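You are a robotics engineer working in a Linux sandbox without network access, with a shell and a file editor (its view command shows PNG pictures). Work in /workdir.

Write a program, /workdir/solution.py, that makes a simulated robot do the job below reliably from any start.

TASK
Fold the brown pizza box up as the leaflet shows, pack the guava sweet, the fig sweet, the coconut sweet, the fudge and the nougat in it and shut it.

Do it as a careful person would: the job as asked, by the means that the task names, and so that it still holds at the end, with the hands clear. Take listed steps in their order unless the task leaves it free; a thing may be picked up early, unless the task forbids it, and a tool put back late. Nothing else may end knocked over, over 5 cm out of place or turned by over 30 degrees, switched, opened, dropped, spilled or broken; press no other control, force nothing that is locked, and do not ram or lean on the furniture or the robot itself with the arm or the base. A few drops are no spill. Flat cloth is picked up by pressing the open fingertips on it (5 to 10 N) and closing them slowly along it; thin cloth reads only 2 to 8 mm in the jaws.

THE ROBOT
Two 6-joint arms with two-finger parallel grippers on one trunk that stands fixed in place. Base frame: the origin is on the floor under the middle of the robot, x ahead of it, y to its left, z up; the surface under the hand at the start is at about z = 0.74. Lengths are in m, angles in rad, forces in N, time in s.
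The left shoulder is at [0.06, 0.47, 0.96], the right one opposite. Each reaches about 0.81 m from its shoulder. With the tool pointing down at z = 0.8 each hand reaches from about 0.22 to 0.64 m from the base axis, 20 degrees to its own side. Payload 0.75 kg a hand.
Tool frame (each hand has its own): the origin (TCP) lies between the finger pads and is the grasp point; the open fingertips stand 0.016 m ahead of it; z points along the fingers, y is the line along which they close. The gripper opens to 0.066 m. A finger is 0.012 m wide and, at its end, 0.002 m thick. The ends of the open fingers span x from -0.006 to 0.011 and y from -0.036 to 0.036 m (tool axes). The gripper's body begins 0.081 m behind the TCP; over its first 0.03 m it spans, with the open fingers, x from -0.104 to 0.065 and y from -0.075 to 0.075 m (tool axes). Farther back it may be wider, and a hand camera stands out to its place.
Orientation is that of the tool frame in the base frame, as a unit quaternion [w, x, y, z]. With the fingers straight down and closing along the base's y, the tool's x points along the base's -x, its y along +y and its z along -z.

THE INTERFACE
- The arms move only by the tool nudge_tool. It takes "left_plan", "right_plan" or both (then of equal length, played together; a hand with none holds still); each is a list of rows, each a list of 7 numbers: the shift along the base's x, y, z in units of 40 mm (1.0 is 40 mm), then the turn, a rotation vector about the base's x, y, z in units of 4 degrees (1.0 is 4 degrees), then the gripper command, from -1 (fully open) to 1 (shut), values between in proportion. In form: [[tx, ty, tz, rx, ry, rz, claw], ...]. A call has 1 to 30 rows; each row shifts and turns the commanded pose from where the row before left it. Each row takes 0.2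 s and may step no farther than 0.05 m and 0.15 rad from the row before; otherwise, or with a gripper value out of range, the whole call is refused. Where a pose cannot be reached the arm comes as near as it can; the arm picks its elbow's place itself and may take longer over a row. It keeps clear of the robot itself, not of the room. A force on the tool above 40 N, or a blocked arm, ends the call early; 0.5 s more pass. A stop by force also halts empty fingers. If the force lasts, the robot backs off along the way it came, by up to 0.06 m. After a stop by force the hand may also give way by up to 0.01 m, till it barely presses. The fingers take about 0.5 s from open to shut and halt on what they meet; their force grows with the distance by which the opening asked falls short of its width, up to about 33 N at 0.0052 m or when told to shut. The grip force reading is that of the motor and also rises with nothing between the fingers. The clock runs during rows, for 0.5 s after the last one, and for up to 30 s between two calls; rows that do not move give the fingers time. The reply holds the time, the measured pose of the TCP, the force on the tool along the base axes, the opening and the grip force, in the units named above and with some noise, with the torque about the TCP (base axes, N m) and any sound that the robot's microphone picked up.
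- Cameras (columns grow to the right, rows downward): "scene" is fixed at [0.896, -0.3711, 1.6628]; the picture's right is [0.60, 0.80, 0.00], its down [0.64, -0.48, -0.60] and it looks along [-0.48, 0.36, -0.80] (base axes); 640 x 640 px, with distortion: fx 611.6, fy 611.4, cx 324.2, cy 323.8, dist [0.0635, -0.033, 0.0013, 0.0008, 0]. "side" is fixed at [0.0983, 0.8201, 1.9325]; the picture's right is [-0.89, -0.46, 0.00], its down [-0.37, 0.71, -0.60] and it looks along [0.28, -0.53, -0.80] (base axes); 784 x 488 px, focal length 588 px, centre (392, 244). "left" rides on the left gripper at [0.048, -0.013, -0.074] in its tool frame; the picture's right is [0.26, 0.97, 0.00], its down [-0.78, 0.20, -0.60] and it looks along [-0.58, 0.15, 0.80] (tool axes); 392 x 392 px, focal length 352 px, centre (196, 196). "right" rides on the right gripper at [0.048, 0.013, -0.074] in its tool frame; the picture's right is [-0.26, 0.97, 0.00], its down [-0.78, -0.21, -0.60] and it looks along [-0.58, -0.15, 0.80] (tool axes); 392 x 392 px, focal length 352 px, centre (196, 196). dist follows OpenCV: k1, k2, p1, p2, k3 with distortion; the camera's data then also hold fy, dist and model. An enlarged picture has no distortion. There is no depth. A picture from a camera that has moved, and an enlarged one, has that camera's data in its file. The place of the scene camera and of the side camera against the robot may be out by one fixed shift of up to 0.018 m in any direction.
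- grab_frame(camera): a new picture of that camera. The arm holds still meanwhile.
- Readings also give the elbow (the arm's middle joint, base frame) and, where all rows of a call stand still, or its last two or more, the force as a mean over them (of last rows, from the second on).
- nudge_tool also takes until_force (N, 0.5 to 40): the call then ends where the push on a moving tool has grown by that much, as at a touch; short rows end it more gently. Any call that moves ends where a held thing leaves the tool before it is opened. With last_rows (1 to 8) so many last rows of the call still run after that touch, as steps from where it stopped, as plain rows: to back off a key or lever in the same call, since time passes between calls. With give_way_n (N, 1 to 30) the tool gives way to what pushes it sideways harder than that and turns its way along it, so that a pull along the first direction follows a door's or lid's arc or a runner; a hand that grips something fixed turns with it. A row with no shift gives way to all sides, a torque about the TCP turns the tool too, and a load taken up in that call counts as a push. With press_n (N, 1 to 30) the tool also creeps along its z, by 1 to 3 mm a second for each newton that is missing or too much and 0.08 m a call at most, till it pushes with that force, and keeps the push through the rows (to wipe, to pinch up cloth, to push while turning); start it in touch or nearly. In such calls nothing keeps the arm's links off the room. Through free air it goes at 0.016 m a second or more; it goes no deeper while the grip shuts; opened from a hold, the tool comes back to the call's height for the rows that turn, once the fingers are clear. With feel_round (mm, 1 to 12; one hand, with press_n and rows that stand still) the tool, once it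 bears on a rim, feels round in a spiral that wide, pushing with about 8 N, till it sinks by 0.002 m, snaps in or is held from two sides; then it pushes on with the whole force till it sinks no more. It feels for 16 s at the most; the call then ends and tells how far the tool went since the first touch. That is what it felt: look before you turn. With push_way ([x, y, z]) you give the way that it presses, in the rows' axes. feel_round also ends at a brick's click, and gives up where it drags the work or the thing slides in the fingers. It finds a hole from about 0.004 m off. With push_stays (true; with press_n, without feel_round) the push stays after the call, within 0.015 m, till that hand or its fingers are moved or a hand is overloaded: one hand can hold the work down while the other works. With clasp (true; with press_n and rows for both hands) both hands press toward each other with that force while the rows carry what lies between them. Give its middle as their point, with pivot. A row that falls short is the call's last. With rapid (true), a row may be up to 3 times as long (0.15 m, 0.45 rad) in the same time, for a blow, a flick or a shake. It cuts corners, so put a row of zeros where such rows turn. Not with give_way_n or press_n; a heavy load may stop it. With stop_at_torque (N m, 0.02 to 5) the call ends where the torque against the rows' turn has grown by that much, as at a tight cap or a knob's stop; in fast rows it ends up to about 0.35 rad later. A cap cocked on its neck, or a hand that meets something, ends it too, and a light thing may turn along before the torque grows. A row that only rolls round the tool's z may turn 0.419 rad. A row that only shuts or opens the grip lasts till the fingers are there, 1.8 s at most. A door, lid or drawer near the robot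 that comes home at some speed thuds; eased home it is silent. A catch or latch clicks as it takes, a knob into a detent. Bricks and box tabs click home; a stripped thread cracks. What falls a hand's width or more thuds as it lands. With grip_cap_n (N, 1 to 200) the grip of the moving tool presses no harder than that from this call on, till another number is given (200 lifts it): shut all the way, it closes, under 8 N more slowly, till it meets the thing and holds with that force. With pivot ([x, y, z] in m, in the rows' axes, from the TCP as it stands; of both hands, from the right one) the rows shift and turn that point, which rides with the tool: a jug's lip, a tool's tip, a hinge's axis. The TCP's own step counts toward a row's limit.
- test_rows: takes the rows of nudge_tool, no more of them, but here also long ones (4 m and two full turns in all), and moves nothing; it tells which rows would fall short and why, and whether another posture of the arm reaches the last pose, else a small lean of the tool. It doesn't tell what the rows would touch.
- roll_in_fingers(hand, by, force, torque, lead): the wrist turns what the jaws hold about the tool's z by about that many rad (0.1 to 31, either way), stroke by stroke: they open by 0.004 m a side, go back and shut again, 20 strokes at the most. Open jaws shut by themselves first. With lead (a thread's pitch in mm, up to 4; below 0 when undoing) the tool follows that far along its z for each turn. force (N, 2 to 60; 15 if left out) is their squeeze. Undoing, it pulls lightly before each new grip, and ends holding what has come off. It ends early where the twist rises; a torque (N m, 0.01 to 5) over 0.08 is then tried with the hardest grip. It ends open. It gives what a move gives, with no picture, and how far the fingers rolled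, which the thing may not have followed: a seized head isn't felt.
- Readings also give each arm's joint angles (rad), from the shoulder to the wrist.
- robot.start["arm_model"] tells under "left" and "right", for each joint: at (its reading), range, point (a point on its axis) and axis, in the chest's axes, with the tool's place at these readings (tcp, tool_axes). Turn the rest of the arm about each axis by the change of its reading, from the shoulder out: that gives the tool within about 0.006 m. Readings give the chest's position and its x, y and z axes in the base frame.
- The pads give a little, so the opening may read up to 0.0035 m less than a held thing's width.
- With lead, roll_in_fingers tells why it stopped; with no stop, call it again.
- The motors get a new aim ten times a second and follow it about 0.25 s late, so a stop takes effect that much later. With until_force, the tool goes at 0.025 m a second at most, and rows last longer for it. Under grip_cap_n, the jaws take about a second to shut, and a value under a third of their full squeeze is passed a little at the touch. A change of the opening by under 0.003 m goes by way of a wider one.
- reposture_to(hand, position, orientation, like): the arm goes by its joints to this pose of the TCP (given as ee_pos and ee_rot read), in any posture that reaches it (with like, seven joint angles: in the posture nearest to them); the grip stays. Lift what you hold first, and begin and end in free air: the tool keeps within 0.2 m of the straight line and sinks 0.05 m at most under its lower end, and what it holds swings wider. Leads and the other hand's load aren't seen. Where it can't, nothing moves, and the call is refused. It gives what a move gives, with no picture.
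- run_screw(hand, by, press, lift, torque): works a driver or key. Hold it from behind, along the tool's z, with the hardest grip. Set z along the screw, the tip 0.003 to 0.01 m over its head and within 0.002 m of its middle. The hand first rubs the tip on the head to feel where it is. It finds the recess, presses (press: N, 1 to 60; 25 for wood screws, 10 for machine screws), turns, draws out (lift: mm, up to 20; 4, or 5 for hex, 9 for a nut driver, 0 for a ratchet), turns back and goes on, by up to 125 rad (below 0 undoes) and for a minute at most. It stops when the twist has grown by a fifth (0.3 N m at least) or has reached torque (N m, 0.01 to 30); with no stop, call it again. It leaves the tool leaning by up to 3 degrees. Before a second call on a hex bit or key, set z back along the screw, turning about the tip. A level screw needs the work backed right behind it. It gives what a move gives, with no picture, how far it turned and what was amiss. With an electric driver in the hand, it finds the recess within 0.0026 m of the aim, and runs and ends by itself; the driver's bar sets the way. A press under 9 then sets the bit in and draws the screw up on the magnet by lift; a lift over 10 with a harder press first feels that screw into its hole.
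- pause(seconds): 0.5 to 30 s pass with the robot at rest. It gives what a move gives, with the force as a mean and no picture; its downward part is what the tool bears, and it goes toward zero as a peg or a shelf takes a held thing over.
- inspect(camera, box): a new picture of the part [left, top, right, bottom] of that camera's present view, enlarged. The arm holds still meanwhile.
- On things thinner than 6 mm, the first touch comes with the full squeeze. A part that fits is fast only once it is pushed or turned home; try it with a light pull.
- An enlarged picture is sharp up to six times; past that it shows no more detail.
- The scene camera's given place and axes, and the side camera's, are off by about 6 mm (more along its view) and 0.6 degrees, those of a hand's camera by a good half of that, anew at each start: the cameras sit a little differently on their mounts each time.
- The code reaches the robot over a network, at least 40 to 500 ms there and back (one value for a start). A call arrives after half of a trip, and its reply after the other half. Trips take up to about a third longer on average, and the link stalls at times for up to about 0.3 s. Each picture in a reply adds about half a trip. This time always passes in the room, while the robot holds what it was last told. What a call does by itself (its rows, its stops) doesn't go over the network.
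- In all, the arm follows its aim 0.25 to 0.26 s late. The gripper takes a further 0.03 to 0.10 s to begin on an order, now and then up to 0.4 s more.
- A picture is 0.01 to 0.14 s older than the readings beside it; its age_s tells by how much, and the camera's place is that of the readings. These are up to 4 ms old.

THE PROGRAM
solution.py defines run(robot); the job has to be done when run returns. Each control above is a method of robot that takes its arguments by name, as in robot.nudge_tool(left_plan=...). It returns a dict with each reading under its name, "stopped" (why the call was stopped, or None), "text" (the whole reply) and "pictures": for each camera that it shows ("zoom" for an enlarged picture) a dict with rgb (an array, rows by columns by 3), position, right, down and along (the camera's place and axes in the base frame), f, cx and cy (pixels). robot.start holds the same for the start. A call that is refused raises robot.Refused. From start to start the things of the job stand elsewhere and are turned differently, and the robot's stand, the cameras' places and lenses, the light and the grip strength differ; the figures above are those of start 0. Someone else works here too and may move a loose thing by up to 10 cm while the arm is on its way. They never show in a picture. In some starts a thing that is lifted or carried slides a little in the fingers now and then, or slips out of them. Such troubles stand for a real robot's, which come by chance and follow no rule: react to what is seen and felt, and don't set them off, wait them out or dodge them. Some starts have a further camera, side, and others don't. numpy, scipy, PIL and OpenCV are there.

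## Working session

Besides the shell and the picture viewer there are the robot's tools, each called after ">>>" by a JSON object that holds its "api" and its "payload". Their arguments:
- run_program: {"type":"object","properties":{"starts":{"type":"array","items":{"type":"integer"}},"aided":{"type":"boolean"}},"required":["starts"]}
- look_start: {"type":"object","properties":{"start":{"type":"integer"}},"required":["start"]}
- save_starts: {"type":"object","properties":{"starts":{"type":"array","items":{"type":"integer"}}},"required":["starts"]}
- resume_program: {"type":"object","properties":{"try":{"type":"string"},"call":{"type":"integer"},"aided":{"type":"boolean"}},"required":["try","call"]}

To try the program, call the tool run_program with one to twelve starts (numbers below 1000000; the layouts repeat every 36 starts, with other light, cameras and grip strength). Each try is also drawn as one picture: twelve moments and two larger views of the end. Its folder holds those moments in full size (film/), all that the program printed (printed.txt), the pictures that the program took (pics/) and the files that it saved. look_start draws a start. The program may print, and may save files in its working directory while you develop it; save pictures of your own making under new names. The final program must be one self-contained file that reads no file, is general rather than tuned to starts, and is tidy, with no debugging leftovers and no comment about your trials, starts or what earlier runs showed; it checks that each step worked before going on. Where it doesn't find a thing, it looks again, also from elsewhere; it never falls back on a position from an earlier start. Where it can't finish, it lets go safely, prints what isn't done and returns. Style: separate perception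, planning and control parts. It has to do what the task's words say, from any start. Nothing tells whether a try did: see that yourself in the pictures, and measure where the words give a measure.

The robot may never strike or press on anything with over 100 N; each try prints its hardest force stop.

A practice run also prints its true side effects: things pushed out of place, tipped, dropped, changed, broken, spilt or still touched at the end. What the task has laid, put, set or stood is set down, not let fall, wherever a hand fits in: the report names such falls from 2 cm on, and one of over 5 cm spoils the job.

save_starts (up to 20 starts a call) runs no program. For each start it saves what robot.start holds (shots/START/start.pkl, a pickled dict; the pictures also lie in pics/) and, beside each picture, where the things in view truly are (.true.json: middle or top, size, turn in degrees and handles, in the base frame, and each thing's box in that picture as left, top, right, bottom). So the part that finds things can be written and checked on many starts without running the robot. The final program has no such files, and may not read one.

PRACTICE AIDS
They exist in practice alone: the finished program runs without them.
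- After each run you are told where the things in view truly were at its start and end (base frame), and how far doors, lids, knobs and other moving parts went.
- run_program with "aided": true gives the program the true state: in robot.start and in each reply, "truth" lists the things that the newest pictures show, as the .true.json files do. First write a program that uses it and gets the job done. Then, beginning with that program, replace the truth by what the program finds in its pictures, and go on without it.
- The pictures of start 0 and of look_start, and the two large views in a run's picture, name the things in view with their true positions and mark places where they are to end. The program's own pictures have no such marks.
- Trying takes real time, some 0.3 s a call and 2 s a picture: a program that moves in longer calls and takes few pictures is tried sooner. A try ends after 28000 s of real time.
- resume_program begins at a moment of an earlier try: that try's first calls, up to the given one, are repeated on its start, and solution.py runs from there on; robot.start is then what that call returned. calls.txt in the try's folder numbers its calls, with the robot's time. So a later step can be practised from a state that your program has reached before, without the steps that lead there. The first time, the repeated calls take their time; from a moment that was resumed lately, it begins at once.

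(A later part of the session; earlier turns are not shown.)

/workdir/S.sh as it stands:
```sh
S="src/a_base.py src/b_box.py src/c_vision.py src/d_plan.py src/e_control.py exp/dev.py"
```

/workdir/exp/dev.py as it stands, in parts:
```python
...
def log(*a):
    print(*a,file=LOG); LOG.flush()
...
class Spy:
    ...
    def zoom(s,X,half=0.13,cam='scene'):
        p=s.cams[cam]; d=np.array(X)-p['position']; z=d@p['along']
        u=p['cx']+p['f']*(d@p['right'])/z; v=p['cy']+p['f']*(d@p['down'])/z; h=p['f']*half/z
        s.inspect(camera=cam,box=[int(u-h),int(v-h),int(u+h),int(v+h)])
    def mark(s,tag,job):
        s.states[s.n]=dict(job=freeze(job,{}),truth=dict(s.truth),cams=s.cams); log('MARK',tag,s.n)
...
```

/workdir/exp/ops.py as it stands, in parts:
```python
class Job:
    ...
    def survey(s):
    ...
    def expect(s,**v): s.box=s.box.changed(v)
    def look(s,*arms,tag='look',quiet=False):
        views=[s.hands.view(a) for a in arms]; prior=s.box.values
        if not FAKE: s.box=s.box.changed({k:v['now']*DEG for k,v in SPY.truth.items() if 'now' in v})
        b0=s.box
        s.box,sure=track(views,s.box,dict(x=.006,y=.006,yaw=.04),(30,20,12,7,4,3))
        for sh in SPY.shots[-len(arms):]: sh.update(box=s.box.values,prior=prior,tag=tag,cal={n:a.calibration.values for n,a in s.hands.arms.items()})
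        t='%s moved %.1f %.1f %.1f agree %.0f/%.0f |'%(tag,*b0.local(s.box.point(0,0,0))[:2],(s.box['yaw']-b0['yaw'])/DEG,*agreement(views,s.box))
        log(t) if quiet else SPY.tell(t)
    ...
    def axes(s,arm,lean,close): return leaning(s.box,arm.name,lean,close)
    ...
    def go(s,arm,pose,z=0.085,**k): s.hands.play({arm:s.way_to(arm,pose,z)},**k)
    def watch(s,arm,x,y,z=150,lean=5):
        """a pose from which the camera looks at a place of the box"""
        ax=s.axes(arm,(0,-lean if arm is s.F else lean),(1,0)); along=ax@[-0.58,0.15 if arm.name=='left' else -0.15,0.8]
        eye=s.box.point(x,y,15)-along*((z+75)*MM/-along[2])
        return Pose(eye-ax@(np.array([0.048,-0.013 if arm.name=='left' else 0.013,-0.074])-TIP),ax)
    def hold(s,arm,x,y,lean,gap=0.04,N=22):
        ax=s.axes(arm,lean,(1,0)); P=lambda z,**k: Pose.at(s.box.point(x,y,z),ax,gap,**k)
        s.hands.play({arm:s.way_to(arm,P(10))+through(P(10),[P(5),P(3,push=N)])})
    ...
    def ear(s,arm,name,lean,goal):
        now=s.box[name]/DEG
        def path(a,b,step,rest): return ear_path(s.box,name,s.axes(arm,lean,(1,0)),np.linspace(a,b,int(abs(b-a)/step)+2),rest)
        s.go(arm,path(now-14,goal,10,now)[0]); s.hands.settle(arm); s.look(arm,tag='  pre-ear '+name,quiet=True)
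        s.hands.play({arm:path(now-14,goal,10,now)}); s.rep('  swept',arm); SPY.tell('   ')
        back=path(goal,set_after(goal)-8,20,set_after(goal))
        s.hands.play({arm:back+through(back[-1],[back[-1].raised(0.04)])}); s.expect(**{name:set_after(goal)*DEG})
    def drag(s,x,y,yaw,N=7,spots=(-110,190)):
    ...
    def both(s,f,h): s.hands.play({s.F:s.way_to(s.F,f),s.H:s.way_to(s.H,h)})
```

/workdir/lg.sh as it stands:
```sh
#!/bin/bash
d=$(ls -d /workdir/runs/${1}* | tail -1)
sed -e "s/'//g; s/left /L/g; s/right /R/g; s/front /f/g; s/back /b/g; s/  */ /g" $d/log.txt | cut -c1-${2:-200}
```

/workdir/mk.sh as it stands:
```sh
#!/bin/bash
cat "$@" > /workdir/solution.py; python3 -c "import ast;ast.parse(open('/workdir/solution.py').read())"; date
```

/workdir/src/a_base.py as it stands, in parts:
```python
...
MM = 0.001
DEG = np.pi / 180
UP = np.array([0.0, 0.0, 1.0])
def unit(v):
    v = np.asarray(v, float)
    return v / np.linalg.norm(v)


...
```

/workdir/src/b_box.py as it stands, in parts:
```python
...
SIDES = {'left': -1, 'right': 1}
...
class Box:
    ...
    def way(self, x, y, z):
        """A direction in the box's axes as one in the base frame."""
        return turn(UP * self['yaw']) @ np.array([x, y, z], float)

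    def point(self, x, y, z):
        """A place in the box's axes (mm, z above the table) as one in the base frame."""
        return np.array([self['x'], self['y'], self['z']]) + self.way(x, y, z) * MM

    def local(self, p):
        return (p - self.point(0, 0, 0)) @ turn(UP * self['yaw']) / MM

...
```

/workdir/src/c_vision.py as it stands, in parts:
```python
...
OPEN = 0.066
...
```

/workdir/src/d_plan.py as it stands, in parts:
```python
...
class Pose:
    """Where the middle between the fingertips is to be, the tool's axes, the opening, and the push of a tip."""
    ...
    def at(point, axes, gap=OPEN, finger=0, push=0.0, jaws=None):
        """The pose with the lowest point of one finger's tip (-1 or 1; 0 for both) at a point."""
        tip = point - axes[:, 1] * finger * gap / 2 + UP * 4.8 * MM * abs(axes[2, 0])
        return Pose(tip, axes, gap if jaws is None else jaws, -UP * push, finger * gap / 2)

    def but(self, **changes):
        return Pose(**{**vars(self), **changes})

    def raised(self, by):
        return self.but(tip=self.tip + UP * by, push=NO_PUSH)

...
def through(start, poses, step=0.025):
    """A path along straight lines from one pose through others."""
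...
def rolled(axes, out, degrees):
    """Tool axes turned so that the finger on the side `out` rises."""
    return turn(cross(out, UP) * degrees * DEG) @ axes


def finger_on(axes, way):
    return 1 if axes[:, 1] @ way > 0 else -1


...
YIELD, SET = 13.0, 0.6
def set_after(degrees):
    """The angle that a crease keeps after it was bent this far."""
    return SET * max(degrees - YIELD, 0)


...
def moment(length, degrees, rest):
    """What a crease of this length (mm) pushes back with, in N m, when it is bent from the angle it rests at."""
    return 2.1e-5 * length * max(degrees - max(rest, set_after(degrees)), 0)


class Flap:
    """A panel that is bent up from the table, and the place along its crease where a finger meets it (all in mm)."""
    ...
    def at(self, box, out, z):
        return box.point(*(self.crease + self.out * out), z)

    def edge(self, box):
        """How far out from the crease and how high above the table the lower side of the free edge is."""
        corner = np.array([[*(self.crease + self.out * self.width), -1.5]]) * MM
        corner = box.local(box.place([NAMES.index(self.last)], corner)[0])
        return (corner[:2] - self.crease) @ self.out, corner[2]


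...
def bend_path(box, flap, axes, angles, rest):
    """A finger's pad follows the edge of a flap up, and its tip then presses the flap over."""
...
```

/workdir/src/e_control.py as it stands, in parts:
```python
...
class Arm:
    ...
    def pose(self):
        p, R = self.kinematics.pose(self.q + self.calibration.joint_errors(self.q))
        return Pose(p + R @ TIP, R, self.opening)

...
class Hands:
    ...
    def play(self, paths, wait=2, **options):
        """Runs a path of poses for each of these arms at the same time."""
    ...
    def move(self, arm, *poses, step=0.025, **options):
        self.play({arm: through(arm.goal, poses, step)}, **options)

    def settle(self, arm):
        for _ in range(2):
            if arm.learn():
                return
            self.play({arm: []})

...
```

```bash
cd /workdir && for k in 0 4 17 27; do echo == $k; ./lg.sh 020_start$k 170 | grep "^ONE\|^SETB" | sed 's/ONE //; s/r0 //; s/cap /c/; s/SETBACK/X/; s/: the force.*//; s/lid //; s/stopped in//' ; done
```

```text
== 0
Lside -4.2 c7 tq 0.9 | u2.5 z-0.8/3.5 g65.2 f0.0 | u1.1 z-0.8/2.0 g52.6 f6.2 | u-23.8 z14.3/2.6 g28.8 f0.0 [0.0, 0.0] SET 0.1
Lside -5.2 c7 tq 0.8 | u2.8 z-0.7/5.2 g64.8 f0.0 | u-0.0 z-0.5/2.4 g43.4 f5.0 | u-24.0 z9.7/2.4 g17.8 f0.1 [0.0, 0.0] SET 0.0
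Lside -3.2 c7 tq 0.7 | u2.6 z-0.7/2.6 g65.0 f0.1 | u2.4 z-0.7/2.0 g59.6 f5.1 | u-22.3 z17.2/2.6 g35.6 f0.1 [0.1, 0.1] SET 0.1
X Rside  row 1 (Lhand)
X Rside  row 1 (Lhand)
Rside -3.2 c7 tq 1.1 | u3.2 z-1.1/2.3 g65.2 f0.1 | u2.8 z-1.3/1.5 g57.6 f5.1 | u-18.0 z17.5/2.3 g36.6 f0.1 [0.2, 0.2] SET 0.6
X wall top  row 1 (Lhand)
X wall top  row 1 (Lhand)
wall top -3.2 c7 tq 1.2 | u5.0 z-1.2/2.0 g65.6 f0.1 | u5.0 z-1.2/1.6 g58.4 f6.1 | u-15.1 z17.7/2.1 g37.2 f0.0 [1.2, 0.4] SET 0.4
Lwing -4.2 c7 tq 0.6 | u3.1 z-1.7/2.6 g59.8 f0.0 | u2.6 z-1.5/1.3 g52.0 f6.1 | u-14.4 z17.0/1.9 g36.8 f0.1 [1.5, 1.5] SET 1.5
Lwing -5.2 c7 tq 0.6 | u3.2 z-1.5/3.5 g59.2 f0.1 | u2.1 z-1.3/1.7 g47.2 f4.7 | u-26.7 z8.5/2.5 g14.6 f0.1 [0.5, 0.5] SET 0.5
Lwing -3.2 c7 tq 0.6 | u3.2 z-1.7/1.5 g60.0 f0.0 | u3.0 z-1.6/1.4 g58.6 f5.6 | u-16.3 z18.8/2.1 g41.2 f0.1 [1.1, 1.1] SET 1.1
X Rwing  row 1 (Rhand)
X Rwing  row 1 (Rhand)
Rwing -3.2 c7 tq 0.9 | u3.0 z-0.4/2.9 g60.8 f0.1 | u2.7 z-0.8/1.8 g53.0 f7.1 | u-17.7 z13.7/2.7 g26.4 f0.1 [1.2, 1.2] SET 1.2
flap -4.2 c7 tq 0.7 | u2.7 z-1.7/2.1 g60.4 f0.1 | u2.3 z-1.6/1.4 g50.6 f6.5 | u-13.8 z16.7/2.3 g33.8 f0.1 [0.2, 0.2] SET 0.2
flap -5.2 c7 tq 0.7 | u1.7 z-1.3/4.2 g60.8 f0.0 | u1.5 z-1.5/1.3 g39.4 f5.4 | u-14.8 z10.8/1.7 g22.4 f0.0 [0.1, 0.1] SET 0.2
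flap -3.2 c7 tq 1.1 | u3.3 z-1.7/1.4 g60.2 f0.0 | u3.4 z-1.6/1.3 g58.8 f4.9 | u-13.3 z19.7/2.2 g43.2 f0.0 [0.4, 0.4] SET 0.4
== 4
Lside -4.2 c10 tq 0.7 | u2.6 z-1.9/2.8 g64.8 f0.0 | u1.0 z-2.0/1.0 g52.1 f8.6 | u-23.8 z12.9/1.8 g27.3 f0.0 [0.1, 0.1] SET 0.1
Lside -5.2 c10 tq 0.6 | u2.7 z-2.1/3.3 g64.5 f0.1 | u-1.6 z-1.8/1.1 g44.6 f8.0 | u-1.6 z-1.8/1.1 g44.6 f8.7 [0.0, 0.0] SET 0.0
X Lside  row 5 (Lhand)
X Rside  row 1 (Lhand)
X Rside  row 1 (Lhand)
X Rside  row 1 (Lhand)
wall top -4.2 c10 tq 0.9 | u3.4 z-0.5/3.8 g66.0 f0.1 | u2.7 z-0.5/2.3 g47.7 f8.5 | u-2.6 z22.7/3.0 g46.8 f7.8 [8.0, 21.4] SET 4.5
Lwing -4.2 c10 tq 0.5 | u2.5 z-3.5/0.9 g60.5 f0.1 | u1.7 z-3.2/-0.1 g51.8 f8.4 | u-20.6 z12.2/0.7 g27.6 f0.1 [0.1, 0.1] SET 0.1
Lwing -5.2 c10 tq 0.8 | u2.1 z-3.5/1.8 g59.5 f0.1 | u0.4 z-3.1/0.0 g45.0 f8.6 | u-15.1 z12.9/0.2 g30.7 f0.0 [0.1, 0.1] SET 0.1
Lwing -3.2 c10 tq -0.3 | u1.0 z-3.5/-0.2 g60.5 f0.0 | u0.6 z-3.4/-0.1 g59.8 f7.8 | u-20.5 z17.5/0.8 g40.6 f0.0 [0.1, 0.1] SET 0.1
X Rwing  row 1 (Rhand)
X Rwing  row 1 (Rhand)
Rwing -3.2 c10 tq 0.7 | u2.9 z-1.3/1.9 g60.8 f0.1 | u2.2 z-1.4/0.8 g46.5 f8.5 | u-19.7 z9.1/2.3 g16.1 f0.2 [0.2, 0.2] SET 0.2
flap -4.2 c10 tq 1.2 | u4.4 z-3.0/0.8 g60.8 f0.0 | u4.7 z-3.0/-0.2 g50.8 f8.2 | u-18.3 z9.0/1.2 g18.0 f0.1 [0.4, 0.4] SET 0.4
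X flap  row 1 (Rhand)
X flap  row 1 (Rhand)
== 17
Lside -4.2 c10 tq 1.0 | u2.4 z-2.6/2.0 g65.1 f0.1 | u-0.1 z-2.2/0.4 g47.5 f8.5 | u-25.1 z9.9/1.9 g19.4 f0.0 [0.1, 0.1] SET 0.2
Lside -5.2 c10 tq 0.8 | u1.5 z-2.6/3.4 g64.9 f0.0 | u-3.4 z-2.5/0.1 g37.2 f8.2 | u-33.6 z1.6/1.6 g0.0 f20.6 [0.0, 0.0] SET -0.0
Lside -3.2 c10 tq 0.8 | u2.1 z-2.6/1.1 g64.7 f0.1 | u1.7 z-2.5/-0.1 g56.3 f8.6 | u-12.9 z20.3/1.7 g45.5 f0.0 [0.4, 0.4] SET 0.5
Rside -4.2 c10 tq -1.0 | u4.2 z-3.9/0.7 g65.6 f0.2 | u3.5 z-3.6/0.7 g64.5 f9.9 | u-25.1 z11.5/1.2 g24.0 f0.0 [0.2, 0.2] SET 0.3
X Rside  row 1 (Lhand)
Rside -3.2 c10 tq 0.7 | u3.6 z-0.5/2.8 g65.8 f0.1 | u3.5 z-0.3/2.3 g55.7 f8.4 | u-13.5 z13.9/1.1 g30.8 f0.1 [0.2, 0.2] SET 0.5
X wall top  row 1 (Lhand)
X wall top  row 1 (Lhand)
wall top -3.2 c10 tq 1.2 | u3.8 z-0.1/3.7 g65.8 f0.1 | u3.5 z-0.0/2.5 g52.1 f8.0 | u-3.2 z23.1/2.4 g49.3 f10.1 [11.7, 17.2] SET 1.4
Lwing -4.2 c10 tq 0.8 | u2.4 z-1.1/3.3 g59.6 f0.1 | u1.0 z-1.0/1.6 g47.7 f9.2 | u-17.1 z15.0/2.8 g29.7 f0.1 [0.1, 0.1] SET 0.1
Lwing -5.2 c10 tq 0.9 | u1.5 z-0.9/4.6 g59.4 f0.1 | u-3.4 z-0.7/2.0 g37.8 f8.2 | u-25.4 z8.3/2.5 g14.3 f0.0 [0.1, 0.1] SET 0.2
Lwing -3.2 c10 tq 0.8 | u2.3 z-0.9/2.5 g59.4 f0.0 | u1.9 z-0.6/2.2 g53.7 f8.3 | u-18.5 z16.8/3.1 g33.0 f0.0 [0.1, 0.1] SET 0.2
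X Rwing  row 1 (Rhand)
X Rwing  row 1 (Rhand)
Rwing -3.2 c10 tq 0.9 | u3.4 z-0.5/2.5 g60.7 f0.2 | u3.1 z-0.4/2.3 g55.4 f9.0 | u-15.8 z17.3/2.9 g33.9 f0.1 [0.1, 0.1] SET 0.3
X flap  row 1 (Rhand)
X flap  row 1 (Rhand)
flap -3.2 c10 tq 0.9 | u4.6 z-0.6/2.3 g61.2 f0.0 | u4.4 z-0.5/2.1 g56.1 f9.1 | u-4.4 z24.6/2.9 g51.7 f7.6 [39.0, 39.0] SET 14.7
== 27
Lside -4.2 c10 tq 1.2 | u2.4 z-3.2/1.1 g65.1 f0.0 | u0.9 z-3.0/-0.0 g53.7 f8.9 | u-23.5 z13.0/0.5 g30.6 f0.1 [0.0, 0.0] SET 0.1
Lside -5.2 c10 tq 0.8 | u1.4 z-3.2/2.6 g65.1 f0.0 | u-1.0 z-3.1/-0.3 g44.4 f7.8 | u-29.7 z7.0/0.9 g15.3 f0.0 [0.0, 0.0] SET 0.1
Lside -3.2 c10 tq 0.8 | u2.0 z-3.3/0.0 g64.8 f0.1 | u1.6 z-3.1/-0.2 g60.9 f8.7 | u-20.2 z18.4/0.6 g43.2 f0.1 [0.0, 0.0] SET 0.2
Rside -4.2 c10 tq -0.9 | u4.3 z-4.5/-0.1 g65.4 f0.1 | u-0.7 z-4.8/-0.2 g60.3 f8.0 | u-8.4 z24.6/0.7 g57.6 f8.5 [36.1, 36.1] SET 13.0
wall top -4.2 c10 tq 1.1 | u4.9 z-2.8/1.7 g65.4 f0.0 | u5.1 z-2.9/-0.2 g51.9 f8.1 | u-9.1 z15.3/0.7 g34.8 f0.1 [0.0, 1.0] SET 1.0
X wall top  row 1 (Lhand)
wall top -3.2 c10 tq 1.1 | u4.9 z-3.0/-0.0 g65.4 f0.1 | u4.5 z-2.7/-0.1 g59.1 f7.7 | u-2.3 z24.3/0.7 g55.5 f7.7 [17.0, 17.4] SET 1.7
Lwing -4.2 c10 tq 0.9 | u3.2 z-0.3/3.7 g59.7 f0.0 | u1.8 z-0.0/2.7 g50.4 f9.0 | u-13.0 z17.9/2.7 g37.2 f0.0 [0.1, 0.1] SET 0.1
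Lwing -5.2 c10 tq 1.0 | u2.9 z-0.3/4.8 g59.7 f0.1 | u0.9 z0.0/2.7 g43.8 f9.4 | u-30.3 z6.8/2.7 g10.2 f0.1 [5.3, 5.3] SET 5.3
X Rwing  row 1 (Rhand)
X Rwing  row 1 (Rhand)
Rwing -3.2 c10 tq 1.3 | u4.9 z-0.9/2.2 g60.9 f0.0 | u4.5 z-1.0/1.4 g53.7 f7.7 | u-12.1 z17.8/2.6 g37.2 f0.0 [0.2, 0.2] SET 0.2
flap -4.2 c10 tq 0.9 | u2.2 z-1.5/2.5 g60.3 f0.2 | u2.5 z-1.7/1.3 g50.7 f8.4 | u-4.7 z21.9/2.0 g47.4 f7.1 [36.4, 36.4] SET 12.6
```

```bash
cd /workdir && cat > exp/e14.py <<'EOF'
def ang(name): return SPY.truth.get(name,{'now':0})['now']
def spot(j,arm,flap):
    p=arm.pose(); o=j.box.way(*flap.out,0); k=finger_on(p.axes,o); t=j.box.local(p.tip+p.axes[:,1]*k*p.gap/2)
    return (t[:2]-flap.crease)@flap.out-flap.width,t[2]-4.8*abs(p.axes[2,0])
def lift(j,arm,flap,lean,roll,top,gap=OPEN,P_=11):
    h=j.hands; w=flap.width
    def P(u,z,down=0,push=0,t=0):
        o=j.box.way(*flap.out,0); ax=rolled(j.axes(arm,lean,flap.out),o,roll); c,s=np.cos(t*DEG),np.sin(t*DEG)
        return Pose.at(flap.at(j.box,(w+u)*c,z+(w+u)*s),ax,gap,finger_on(ax,o)).but(push=-UP*down-(o*c+UP*s)*push+(UP*c-o*s)*moment(flap.length,t,0)/w/MM)
    j.go(arm,P(4,8),z=0.07); h.settle(arm); j.look(arm,tag='  pre',quiet=True)
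    h.move(arm,P(3,3),P(3,-1.5,10),wait=0); a=spot(j,arm,flap); z=a[1]; msg='u%.1f z%.1f'%a
    for push in (P_,P_+3):
        h.play({arm:[P(1,z,5,push/2),P(-1,z,4,push)]},wait=0); b=spot(j,arm,flap); msg+=' | u%.1f z%.1f'%b
        if b[0]<0.7: break
    u=min(b[0],0)-1
    h.play({arm:[P(u,z,2,P_),P(u,z,0,P_)]+[P(u,z,0,P_,t) for t in np.r_[2,4,7,np.arange(11,top+1,5)]]},wait=0)
    log('LIFT',flap.name,msg,'| u%.1f z%.1f'%spot(j,arm,flap),'ang',ang(flap.name),ang(flap.last))
    h.play({arm:[P(u,z,0,P_/2,top),P(u,z,0,0,top-6),P(8,z,0,0,top-12)]},wait=0)
    j.expect(**{flap.name:set_after(top)*DEG}); j.look(arm,tag='  lifted',quiet=True); log('   SET',ang(flap.name),ang(flap.last))
def bend(j,arm,flap,lean,goal,extra=0):
    h=j.hands; now=min(j.box[flap.name]/DEG,88); o=j.box.way(*flap.out,0)
    def path(a,b,step,rest): return bend_path(j.box,flap,rolled(j.axes(arm,lean,flap.out),o,-3),np.linspace(a,b,int(abs(b-a)/step)+2),rest)
    p=path(now,goal,7,now); start=p[0].but(tip=p[0].tip+o*0.006+UP*0.001); p+=[p[-1].but(push=p[-1].push+unit(p[-1].push)*extra)]
    h.play({arm:through(arm.goal,[start.but(tip=start.tip+UP*0.012),start],0.012)+p}); top=ang(flap.name)
    back=path(goal,max(now,set_after(goal)-10),20,set_after(goal))
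    h.play({arm:back+through(back[-1],[back[-1].raised(0.04)])}); j.expect(**{flap.name:set_after(goal)*DEG}); j.look(arm,tag='  bent',quiet=True); log('   BENT',top,'SET',ang(flap.name))
def fold(j,arm,flap,lean,goal,extra=0):
    for t in range(3):
        try:
            if flap.edge(j.box)[1]<4.5: lift(j,arm,flap,lean,-3,41)
            if flap.edge(j.box)[1]>=4.5: return bend(j,arm,flap,lean,goal,extra)
        except Setback as e:
            log('SETBACK',flap.name,str(e)[:60]); j.hands.move(arm,arm.pose().raised(0.03).but(gap=OPEN)); j.look(arm,tag='  post',quiet=True)
def main(robot):
    global JOB
    JOB=j=Job(robot); h=j.hands; j.survey(); F,H=j.F,j.H
    j.drag(0.39,0.05,np.pi); robot.mark('dragged',j)
    for s,name in ((-1,'left side'),(1,'right side')):
        j.go(F,j.watch(F,s*60,-60,110,15)); j.hold(H,-s*52,-15,(0,35),0.0,18)
        fold(j,F,Flap(name,-20),(0,-20),150,6)
    j.both(j.watch(F,0,-60),j.watch(H,0,170)); j.look(F,H,tag='SIDES'); robot.mark('sides',j)
    j.hold(H,0,32,(0,35),0.066,18)
    for side,s in SIDES.items():
        j.ear(F,side+' front ear',(0,-12),160); j.go(F,j.watch(F,s*50,-90,100,0)); j.look(F,H,tag='AFTER ear')
    j.both(j.watch(F,0,-60),j.watch(H,0,170)); j.hold(F,0,-20,(0,-30),0.05,18)
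    for side,s in SIDES.items():
        j.ear(H,side+' back ear',(0,12),160); j.go(H,j.watch(H,s*50,90,100,0)); j.look(F,H,tag='AFTER ear')
    j.both(j.watch(F,0,-60),j.watch(H,0,170)); j.look(F,H,tag='EARS'); robot.zoom(j.box.point(0,0,0),0.2); robot.mark('ears',j)
EOF
. ./S.sh; ./mk.sh $S exp/ops.py exp/e14.py; for k in 4; do echo $k; python3 fake.py $k 2>&1 | cut -c1-200; done
```

```text
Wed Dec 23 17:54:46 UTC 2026
4
lifted                       NEAR 43 {'hands rails-blob': 1}
lifted                       NEAR 55 {'hands rails-blob': 1}
pre-ear left front ear       NEAR 64 {'hands blob-blob': 11}
pre-ear right front ear      NEAR 71 {'hands blob-blob': 13}
pre-ear left back ear        NEAR 80 {'hands blob-blob': 16, 'right reach': 24}
pre-ear right back ear       NEAR 87 {'hands blob-blob': 15}
time 180.2 calls 95
```

```bash
cd /workdir && sed -i "s/j.hold(H,-s\*52,-15,(0,35),0.0,18)/j.hold(H,-s*45,15,(0,35),0.0,20)/" exp/e14.py; . ./S.sh; ./mk.sh $S exp/ops.py exp/e14.py; for k in 4; do echo $k; python3 fake.py $k 2>&1 | cut -c1-200; done
```

```text
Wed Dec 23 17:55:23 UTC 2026
4
lifted                       NEAR 43 {'hands rails-blob': 9}
lifted                       NEAR 55 {'hands rails-blob': 9}
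pre-ear left front ear       NEAR 64 {'hands blob-blob': 11}
pre-ear right front ear      NEAR 71 {'hands blob-blob': 13}
pre-ear left back ear        NEAR 80 {'hands blob-blob': 16, 'right reach': 24}
pre-ear right back ear       NEAR 87 {'hands blob-blob': 15}
time 179.79999999999998 calls 95
```

```bash
cd /workdir && sed -i "s/j.hold(H,-s\*45,15,(0,35),0.0,20)/j.hold(H,-s*45,25,(0,35),0.0,20)/; s/j.hold(H,0,32,(0,35),0.066,18)/j.hold(H,0,40,(0,35),0.066,18)/" exp/e14.py; . ./S.sh; ./mk.sh $S exp/ops.py exp/e14.py; for k in 4; do echo $k; python3 fake.py $k 2>&1 | cut -c1-200; done
```

```text
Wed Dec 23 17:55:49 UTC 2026
4
lifted                       NEAR 43 {'hands rails-blob': 18}
lifted                       NEAR 55 {'hands rails-blob': 18}
pre-ear left front ear       NEAR 64 {'hands blob-blob': 13}
pre-ear right front ear      NEAR 71 {'hands blob-blob': 15}
pre-ear left back ear        NEAR 80 {'hands blob-blob': 16, 'right reach': 24}
pre-ear right back ear       NEAR 87 {'hands blob-blob': 15}
time 179.79999999999998 calls 95
```

>>> {"api": "run_program", "payload": {"starts": [4,27,30], "aided": true}}

```text
start 4: the program crashed; ended at 144 s after 86 calls; force stops 1, the hardest at 40 N; side effects: sweets box is still touched; sweets box left front ear is still touched; picture: runs/021_start4/film.png
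truly, at the start (base frame, m): brown pizza box middle [0.436, 0.158, 0.741], turned 157.0 degrees; guava sweet middle [0.529, 0.48, 0.753], turned 157.0 degrees; brown pizza box inside top [0.435, 0.156, 0.743], turned 157.0 degrees; fig sweet middle [0.327, 0.514, 0.754], turned -31.0 degrees; coconut sweet middle [0.658, 0.344, 0.751], turned -115.0 degrees; fudge middle [0.543, -0.277, 0.752], turned -166.0 degrees; nougat middle [0.645, -0.154, 0.752], turned -66.0 degrees; brown pizza box right lid wing middle [0.245, -0.022, 0.741], turned to 0.0 degrees (shut 90.0, open 0.0); brown pizza box lid middle [0.344, -0.06, 0.741], turned to 0.0 degrees (shut 90.0, open 0.0); brown pizza box right back ear middle [0.283, 0.092, 0.741], turned to 0.0 degrees (shut 90.0, open 0.0); brown pizza box lid flap middle [0.301, -0.162, 0.741], turned to 0.0 degrees (shut 90.0, open 0.0); brown pizza box back wall middle [0.389, 0.047, 0.741], turned to -0.0 degrees (shut 90.0, open 0.0); brown pizza box left lid wing middle [0.44, -0.104, 0.741], turned to 0.0 degrees (shut 90.0, open 0.0); brown pizza box right front ear middle [0.377, 0.316, 0.741], turned to -0.0 degrees (shut 90.0, open 0.0); brown pizza box right side middle [0.33, 0.203, 0.741], turned to 0.0 degrees (shut 90.0, open 0.0); brown pizza box left back ear middle [0.496, 0.002, 0.741], turned to 0.0 degrees (shut 90.0, open 0.0)
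truly, at the end (base frame, m): brown pizza box middle [0.392, 0.081, 0.741], turned -179.0 degrees; guava sweet middle [0.529, 0.48, 0.753], turned 157.0 degrees; brown pizza box inside top [0.392, 0.08, 0.743], turned -179.0 degrees; fig sweet middle [0.327, 0.514, 0.754], turned -31.0 degrees; coconut sweet middle [0.658, 0.344, 0.751], turned -115.0 degrees; fudge middle [0.543, -0.277, 0.752], turned -166.0 degrees; nougat middle [0.645, -0.154, 0.752], turned -66.0 degrees; brown pizza box left front ear middle [0.506, 0.205, 0.741], turned to -0.0 degrees (shut 90.0, open 0.0); brown pizza box back wall middle [0.394, -0.039, 0.741], turned to 0.0 degrees (shut 90.0, open 0.0); brown pizza box left side middle [0.508, 0.083, 0.742], turned to 0.0 degrees (shut 90.0, open 0.0); brown pizza box front wall middle [0.39, 0.202, 0.742], turned to 0.4 degrees (shut 90.0, open 0.0); brown pizza box wall top middle [0.39, 0.23, 0.742], turned to 0.2 degrees (shut 90.0, open 0.0); brown pizza box right side middle [0.276, 0.08, 0.742], turned to 0.1 degrees (shut 90.0, open 0.0); brown pizza box inner wall middle [0.39, 0.257, 0.742], turned to 0.0 degrees (shut 90.0, open 0.0); brown pizza box right back ear middle [0.278, -0.04, 0.742], turned to 0.1 degrees (shut 90.0, open 0.0); brown pizza box left back ear middle [0.509, -0.037, 0.742], turned to 0.1 degrees (shut 90.0, open 0.0)
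truly, parts that move: brown pizza box right lid wing turns from 90 (shut) to 0 (open) degrees: 0 at the start, 0 to 0.2 on the way, 0.2 at the end; brown pizza box lid turns from 90 (shut) to 0 (open) degrees: 0 at the start, -0.1 to 0.1 on the way, -0.1 at the end; brown pizza box right back ear turns from 90 (shut) to 0 (open) degrees: 0 at the start, 0 to 0.1 on the way, 0.1 at the end; brown pizza box lid flap turns from 90 (shut) to 0 (open) degrees: 0 at the start, 0 to 0.4 on the way, 0.3 at the end; brown pizza box back wall turns from 90 (shut) to 0 (open) degrees: -0 at the start, -0.1 to 0.1 on the way, 0 at the end; brown pizza box left lid wing turns from 90 (shut) to 0 (open) degrees: 0 at the start, 0 to 0.5 on the way, 0.4 at the end; brown pizza box right front ear turns from 90 (shut) to 0 (open) degrees: -0 at the start, -0 to 0.3 on the way, 0.3 at the end; brown pizza box right side turns from 90 (shut) to 0 (open) degrees: 0 at the start, 0 to 0.2 on the way, 0.1 at the end
Traceback (most recent call last):
  File "solution.py", line 921, in run
    try: main(SPY)
         ~~~~^^^^^
  File "solution.py", line 1048, in main
    j.ear(F,side+' front ear',(0,-12),160); j.go(F,j.watch(F,s*50,-90,100,0)); j.look(F,H,tag='AFTER ear')
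    ~~~~~^^^^^^^^^^^^^^^^^^^^^^^^^^^^^^^^^
  File "solution.py", line 988, in ear
    s.go(arm,path(now-14,goal,10,now)[0]); s.hands.settle(arm); s.look(arm,tag='  pre-ear '+name,quiet=True)
    ~~~~^^^^^^^^^^^^^^^^^^^^^^^^^^^^^^^^^
  File "solution.py", line 959, in go
    def go(s,arm,pose,z=0.085,**k): s.hands.play({arm:s.way_to(arm,pose,z)},**k)
                                    ~~~~~~~~~~~~^^^^^^^^^^^^^^^^^^^^^^^^^^^^^^^^
  File "solution.py", line 845, in play
    self.send(plans, **options)
    ~~~~~~~~~^^^^^^^^^^^^^^^^^^
  File "solution.py", line 835, in send
    self.take(self.robot.nudge_tool(**{key: rows[first:first + 30] for key, rows in plans.items()}, **options))
    ~~~~~~~~~^^^^^^^^^^^^^^^^^^^^^^^^^^^^^^^^^^^^^^^^^^^^^^^^^^^^^^^^^^^^^^^^^^^^^^^^^^^^^^^^^^^^^^^^^^^^^^^^^^
  File "solution.py", line 829, in take
    raise Setback(reply['stopped'])
<run_path>.Setback: stopped in row 11 (left hand): the force on the tool passed its limit at 40 N (the readings are from after the stop); the commanded pose is now the measured one

start 27: the program crashed; ended at 159 s after 98 calls; force stops 1, the hardest at 40 N; side effects: sweets box is still touched; sweets box left front ear is still touched; picture: runs/021_start27/film.png
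truly, at the start (base frame, m): brown pizza box middle [0.424, 0.071, 0.741], turned -168.0 degrees; guava sweet middle [0.403, 0.412, 0.753], turned -15.0 degrees; brown pizza box inside top [0.424, 0.069, 0.743], turned -168.0 degrees; fig sweet middle [0.555, 0.354, 0.754], turned -85.0 degrees; coconut sweet middle [0.682, 0.355, 0.751], turned -150.0 degrees; fudge middle [0.47, -0.369, 0.752], turned -141.0 degrees; nougat middle [0.661, -0.326, 0.752], turned -27.0 degrees; brown pizza box right lid wing middle [0.37, -0.185, 0.741], turned to 0.0 degrees (shut 90.0, open 0.0); brown pizza box lid middle [0.472, -0.16, 0.741], turned to 0.0 degrees (shut 90.0, open 0.0); brown pizza box right back ear middle [0.336, -0.071, 0.741], turned to 0.0 degrees (shut 90.0, open 0.0); brown pizza box back wall middle [0.449, -0.047, 0.741], turned to -0.0 degrees (shut 90.0, open 0.0); brown pizza box lid flap middle [0.495, -0.269, 0.741], turned to 0.0 degrees (shut 90.0, open 0.0); brown pizza box left lid wing middle [0.577, -0.142, 0.741], turned to 0.0 degrees (shut 90.0, open 0.0); brown pizza box left back ear middle [0.562, -0.023, 0.741], turned to 0.0 degrees (shut 90.0, open 0.0); brown pizza box right side middle [0.311, 0.047, 0.741], turned to 0.0 degrees (shut 90.0, open 0.0); brown pizza box left side middle [0.537, 0.095, 0.741], turned to 0.0 degrees (shut 90.0, open 0.0)
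truly, at the end (base frame, m): brown pizza box middle [0.394, 0.063, 0.741], turned -176.0 degrees; guava sweet middle [0.403, 0.412, 0.753], turned -15.0 degrees; brown pizza box inside top [0.395, 0.062, 0.743], turned -176.0 degrees; fig sweet middle [0.555, 0.354, 0.754], turned -85.0 degrees; coconut sweet middle [0.682, 0.355, 0.751], turned -150.0 degrees; fudge middle [0.47, -0.369, 0.752], turned -141.0 degrees; nougat middle [0.661, -0.326, 0.752], turned -27.0 degrees; brown pizza box left front ear middle [0.502, 0.193, 0.741], turned to -0.0 degrees (shut 90.0, open 0.0); brown pizza box back wall middle [0.402, -0.057, 0.741], turned to 0.0 degrees (shut 90.0, open 0.0); brown pizza box left side middle [0.51, 0.071, 0.741], turned to 0.0 degrees (shut 90.0, open 0.0); brown pizza box front wall middle [0.387, 0.184, 0.742], turned to 0.6 degrees (shut 90.0, open 0.0); brown pizza box right side middle [0.279, 0.056, 0.742], turned to 0.1 degrees (shut 90.0, open 0.0); brown pizza box wall top middle [0.385, 0.211, 0.742], turned to 0.1 degrees (shut 90.0, open 0.0); brown pizza box left back ear middle [0.517, -0.049, 0.742], turned to 0.1 degrees (shut 90.0, open 0.0); brown pizza box right back ear middle [0.287, -0.064, 0.742], turned to 0.2 degrees (shut 90.0, open 0.0); brown pizza box inner wall middle [0.383, 0.238, 0.742], turned to -0.0 degrees (shut 90.0, open 0.0)
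truly, parts that move: brown pizza box right lid wing turns from 90 (shut) to 0 (open) degrees: 0 at the start, 0 to 0.2 on the way, 0.1 at the end; brown pizza box lid turns from 90 (shut) to 0 (open) degrees: 0 at the start, -0.1 to 0 on the way, -0.1 at the end; brown pizza box right back ear turns from 90 (shut) to 0 (open) degrees: 0 at the start, 0 to 0.2 on the way, 0.2 at the end; brown pizza box back wall turns from 90 (shut) to 0 (open) degrees: -0 at the start, -0 to 0.2 on the way, 0 at the end; brown pizza box lid flap turns from 90 (shut) to 0 (open) degrees: 0 at the start, 0 to 0.1 on the way, 0.1 at the end; brown pizza box left lid wing turns from 90 (shut) to 0 (open) degrees: 0 at the start, 0 to 0.2 on the way, 0.1 at the end; brown pizza box left back ear turns from 90 (shut) to 0 (open) degrees: 0 at the start, 0 to 0.1 on the way, 0.1 at the end; brown pizza box right side turns from 90 (shut) to 0 (open) degrees: 0 at the start, 0 to 0.1 on the way, 0.1 at the end
Traceback (most recent call last):
  File "solution.py", line 921, in run
    try: main(SPY)
         ~~~~^^^^^
  File "solution.py", line 1048, in main
    j.ear(F,side+' front ear',(0,-12),160); j.go(F,j.watch(F,s*50,-90,100,0)); j.look(F,H,tag='AFTER ear')
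    ~~~~~^^^^^^^^^^^^^^^^^^^^^^^^^^^^^^^^^
  File "solution.py", line 988, in ear
    s.go(arm,path(now-14,goal,10,now)[0]); s.hands.settle(arm); s.look(arm,tag='  pre-ear '+name,quiet=True)
    ~~~~^^^^^^^^^^^^^^^^^^^^^^^^^^^^^^^^^
  File "solution.py", line 959, in go
    def go(s,arm,pose,z=0.085,**k): s.hands.play({arm:s.way_to(arm,pose,z)},**k)
                                    ~~~~~~~~~~~~^^^^^^^^^^^^^^^^^^^^^^^^^^^^^^^^
  File "solution.py", line 845, in play
    self.send(plans, **options)
    ~~~~~~~~~^^^^^^^^^^^^^^^^^^
  File "solution.py", line 835, in send
    self.take(self.robot.nudge_tool(**{key: rows[first:first + 30] for key, rows in plans.items()}, **options))
    ~~~~~~~~~^^^^^^^^^^^^^^^^^^^^^^^^^^^^^^^^^^^^^^^^^^^^^^^^^^^^^^^^^^^^^^^^^^^^^^^^^^^^^^^^^^^^^^^^^^^^^^^^^^
  File "solution.py", line 829, in take
    raise Setback(reply['stopped'])
<run_path>.Setback: stopped in row 11 (left hand): the force on the tool passed its limit at 40 N (the readings are from after the stop); the commanded pose is now the measured one

start 30: the program crashed; ended at 153 s after 92 calls; force stops 1, the hardest at 41 N; side effects: sweets box is still touched; sweets box left front ear is still touched; picture: runs/021_start30/film.png
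truly, at the start (base frame, m): brown pizza box middle [0.34, 0.019, 0.741], turned -178.0 degrees; guava sweet middle [0.309, 0.355, 0.753], turned -172.0 degrees; brown pizza box inside top [0.34, 0.017, 0.743], turned -178.0 degrees; fig sweet middle [0.333, 0.448, 0.754], turned -75.0 degrees; coconut sweet middle [0.545, 0.314, 0.751], turned -12.0 degrees; fudge middle [0.355, -0.457, 0.752], turned -75.0 degrees; nougat middle [0.451, -0.381, 0.752], turned -135.0 degrees; brown pizza box inner wall middle [0.335, 0.194, 0.741], turned to 0.0 degrees (shut 90.0, open 0.0); brown pizza box wall top middle [0.336, 0.167, 0.741], turned to -0.0 degrees (shut 90.0, open 0.0); brown pizza box front wall middle [0.337, 0.14, 0.741], turned to -0.0 degrees (shut 90.0, open 0.0); brown pizza box left front ear middle [0.452, 0.144, 0.741], turned to -0.0 degrees (shut 90.0, open 0.0); brown pizza box back wall middle [0.343, -0.102, 0.741], turned to -0.0 degrees (shut 90.0, open 0.0); brown pizza box lid middle [0.346, -0.217, 0.741], turned to 0.0 degrees (shut 90.0, open 0.0); brown pizza box right back ear middle [0.228, -0.104, 0.741], turned to 0.0 degrees (shut 90.0, open 0.0); brown pizza box right lid wing middle [0.241, -0.223, 0.741], turned to 0.0 degrees (shut 90.0, open 0.0); brown pizza box right front ear middle [0.221, 0.138, 0.741], turned to -0.0 degrees (shut 90.0, open 0.0)
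truly, at the end (base frame, m): brown pizza box middle [0.379, 0.052, 0.741], turned -172.0 degrees; guava sweet middle [0.309, 0.355, 0.753], turned -172.0 degrees; brown pizza box inside top [0.379, 0.05, 0.743], turned -172.0 degrees; fig sweet middle [0.333, 0.448, 0.754], turned -75.0 degrees; coconut sweet middle [0.545, 0.314, 0.751], turned -12.0 degrees; fudge middle [0.355, -0.457, 0.752], turned -75.0 degrees; nougat middle [0.451, -0.381, 0.752], turned -135.0 degrees; brown pizza box left front ear middle [0.476, 0.189, 0.742], turned to -0.0 degrees (shut 90.0, open 0.0); brown pizza box back wall middle [0.396, -0.068, 0.741], turned to 0.0 degrees (shut 90.0, open 0.0); brown pizza box left side middle [0.493, 0.068, 0.742], turned to 0.4 degrees (shut 90.0, open 0.0); brown pizza box front wall middle [0.361, 0.171, 0.742], turned to 0.3 degrees (shut 90.0, open 0.0); brown pizza box right side middle [0.264, 0.035, 0.742], turned to 0.1 degrees (shut 90.0, open 0.0); brown pizza box wall top middle [0.358, 0.198, 0.742], turned to 0.2 degrees (shut 90.0, open 0.0); brown pizza box right back ear middle [0.281, -0.084, 0.742], turned to 0.2 degrees (shut 90.0, open 0.0); brown pizza box left back ear middle [0.51, -0.051, 0.742], turned to 0.3 degrees (shut 90.0, open 0.0); brown pizza box inner wall middle [0.354, 0.225, 0.742], turned to -0.0 degrees (shut 90.0, open 0.0)
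truly, parts that move: brown pizza box inner wall turns from 90 (shut) to 0 (open) degrees: 0 at the start, 0 to 0 on the way, -0 at the end; brown pizza box wall top turns from 90 (shut) to 0 (open) degrees: -0 at the start, -0 to 0.2 on the way, 0.2 at the end; brown pizza box front wall turns from 90 (shut) to 0 (open) degrees: -0 at the start, -0 to 0.4 on the way, 0.3 at the end; brown pizza box left front ear turns from 90 (shut) to 0 (open) degrees: -0 at the start, -0 to -0 on the way, -0 at the end; brown pizza box back wall turns from 90 (shut) to 0 (open) degrees: -0 at the start, -0.1 to 0.1 on the way, 0 at the end; brown pizza box lid turns from 90 (shut) to 0 (open) degrees: 0 at the start, -0.1 to 0.1 on the way, -0.1 at the end; brown pizza box right back ear turns from 90 (shut) to 0 (open) degrees: 0 at the start, 0 to 0.2 on the way, 0.2 at the end; brown pizza box right lid wing turns from 90 (shut) to 0 (open) degrees: 0 at the start, 0 to 0.3 on the way, 0.2 at the end
Traceback (most recent call last):
  File "solution.py", line 921, in run
    try: main(SPY)
         ~~~~^^^^^
  File "solution.py", line 1048, in main
    j.ear(F,side+' front ear',(0,-12),160); j.go(F,j.watch(F,s*50,-90,100,0)); j.look(F,H,tag='AFTER ear')
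    ~~~~~^^^^^^^^^^^^^^^^^^^^^^^^^^^^^^^^^
  File "solution.py", line 988, in ear
    s.go(arm,path(now-14,goal,10,now)[0]); s.hands.settle(arm); s.look(arm,tag='  pre-ear '+name,quiet=True)
    ~~~~^^^^^^^^^^^^^^^^^^^^^^^^^^^^^^^^^
  File "solution.py", line 959, in go
    def go(s,arm,pose,z=0.085,**k): s.hands.play({arm:s.way_to(arm,pose,z)},**k)
                                    ~~~~~~~~~~~~^^^^^^^^^^^^^^^^^^^^^^^^^^^^^^^^
  File "solution.py", line 845, in play
    self.send(plans, **options)
    ~~~~~~~~~^^^^^^^^^^^^^^^^^^
  File "solution.py", line 835, in send
    self.take(self.robot.nudge_tool(**{key: rows[first:first + 30] for key, rows in plans.items()}, **options))
    ~~~~~~~~~^^^^^^^^^^^^^^^^^^^^^^^^^^^^^^^^^^^^^^^^^^^^^^^^^^^^^^^^^^^^^^^^^^^^^^^^^^^^^^^^^^^^^^^^^^^^^^^^^^
  File "solution.py", line 829, in take
    raise Setback(reply['stopped'])
<run_path>.Setback: stopped in row 12 (left hand): the force on the tool passed its limit at 41 N (the readings are from after the stop); the commanded pose is now the measured one
```

```bash
cd /workdir && for k in 4 27 30; do echo == $k; ./lg.sh 021_start$k 130 | grep "^LIFT\|lifted\|pre m" | sed 's/ agree.*//; s/moved//' | paste - - - ; done
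```

```text
== 4
 pre  1.2 -5.6 -0.1	LIFT Lside u2.1 z-2.1 | u-1.4 z-1.7 | u-14.0 z7.3 ang 11.3 11.3	 lifted  4.6 -7.4 1.7
 pre  4.7 -0.6 1.9	LIFT Lside u4.2 z-1.7 | u-2.9 z-1.4 | u-15.0 z9.3 ang 12.9 12.9	 lifted  3.4 -6.1 1.8
 pre  5.4 1.9 2.3	LIFT Lside u5.1 z-1.6 | u-2.6 z-1.7 | u-12.6 z12.1 ang 16.3 16.3	 lifted  4.4 -4.5 2.5
 pre  -4.0 8.1 1.3	LIFT Rside u2.9 z-0.7 | u-1.4 z-0.8 | u-26.5 z24.5 ang 0.0 0.0	 lifted  -4.8 2.9 -1.9
 pre  -0.5 0.6 -0.1	LIFT Rside u2.6 z-0.7 | u-0.8 z-0.7 | u-25.4 z25.5 ang 0.0 0.0	 lifted  -3.2 0.2 -1.4
 pre  -0.4 -0.1 -0.1	LIFT Rside u3.0 z-0.8 | u-0.9 z-1.2 | u-25.8 z25.1 ang 0.0 0.0	 lifted  -3.0 0.2 -1.7
== 27
 pre  2.2 -1.6 -0.1	LIFT Lside u2.5 z-2.3 | u-1.1 z-1.7 | u-12.0 z8.6 ang 12.2 12.2	 lifted  7.5 -5.7 3.4
 pre  1.2 -0.5 0.4	LIFT Lside u1.7 z-2.4 | u-0.6 z-1.7 | u-11.5 z10.7 ang 14.7 14.7	 lifted  6.9 -4.3 3.4
 pre  0.6 -1.4 0.2	LIFT Lside u2.2 z-2.3 | u-0.3 z-1.9 | u-10.5 z17.6 ang 23.8 23.8	 lifted  4.6 -2.4 2.8
 pre  -3.1 -3.4 0.4	LIFT Rside u3.5 z-3.2 | u-3.0 z-2.7 | u-28.3 z20.1 ang 0.0 0.0	 lifted  -5.8 1.4 -2.4
 pre  -2.3 0.4 -0.6	LIFT Rside u3.0 z-3.3 | u-0.9 z-3.0 | u-27.3 z21.4 ang 0.0 0.0	 lifted  -3.5 -0.8 -2.2
 pre  -0.9 -0.1 -0.5	LIFT Rside u2.9 z-3.1 | u-2.4 z-3.1 | u-28.7 z22.5 ang 0.0 0.0	 lifted  -3.8 0.4 -2.4
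== 30
 pre  0.9 0.8 0.1	LIFT Lside u1.7 z-2.0 | u-1.1 z-1.2 | u-12.5 z8.9 ang 11.9 11.9	 lifted  8.0 -5.2 3.3
 pre  1.2 1.2 0.3	LIFT Lside u2.2 z-1.9 | u-1.0 z-1.2 | u-10.8 z11.8 ang 15.5 15.5	 lifted  7.0 -5.6 3.4
 pre  -0.2 -0.0 0.1	LIFT Lside u2.2 z-1.9 | u-1.2 z-1.1 | u-11.2 z13.5 ang 17.7 17.7	 lifted  6.3 -4.8 3.4
 pre  -7.2 2.6 -0.1	LIFT Rside u11.3 z11.5 | u-12.0 z30.4 | u-31.9 z58.0 ang 0.1 0.1	 lifted  -0.2 0.6 0.0
 pre  -0.2 -0.1 -0.0	LIFT Rside u1.4 z7.6 | u-21.0 z23.4 | u-48.7 z42.4 ang 0.1 0.1	 lifted  0.2 -0.2 0.0
 pre  0.1 -0.0 -0.0	LIFT Rside u0.5 z5.8 | u-21.9 z17.5 | u-50.3 z35.1 ang 0.1 0.1	 lifted  0.5 0.7 -0.0
```

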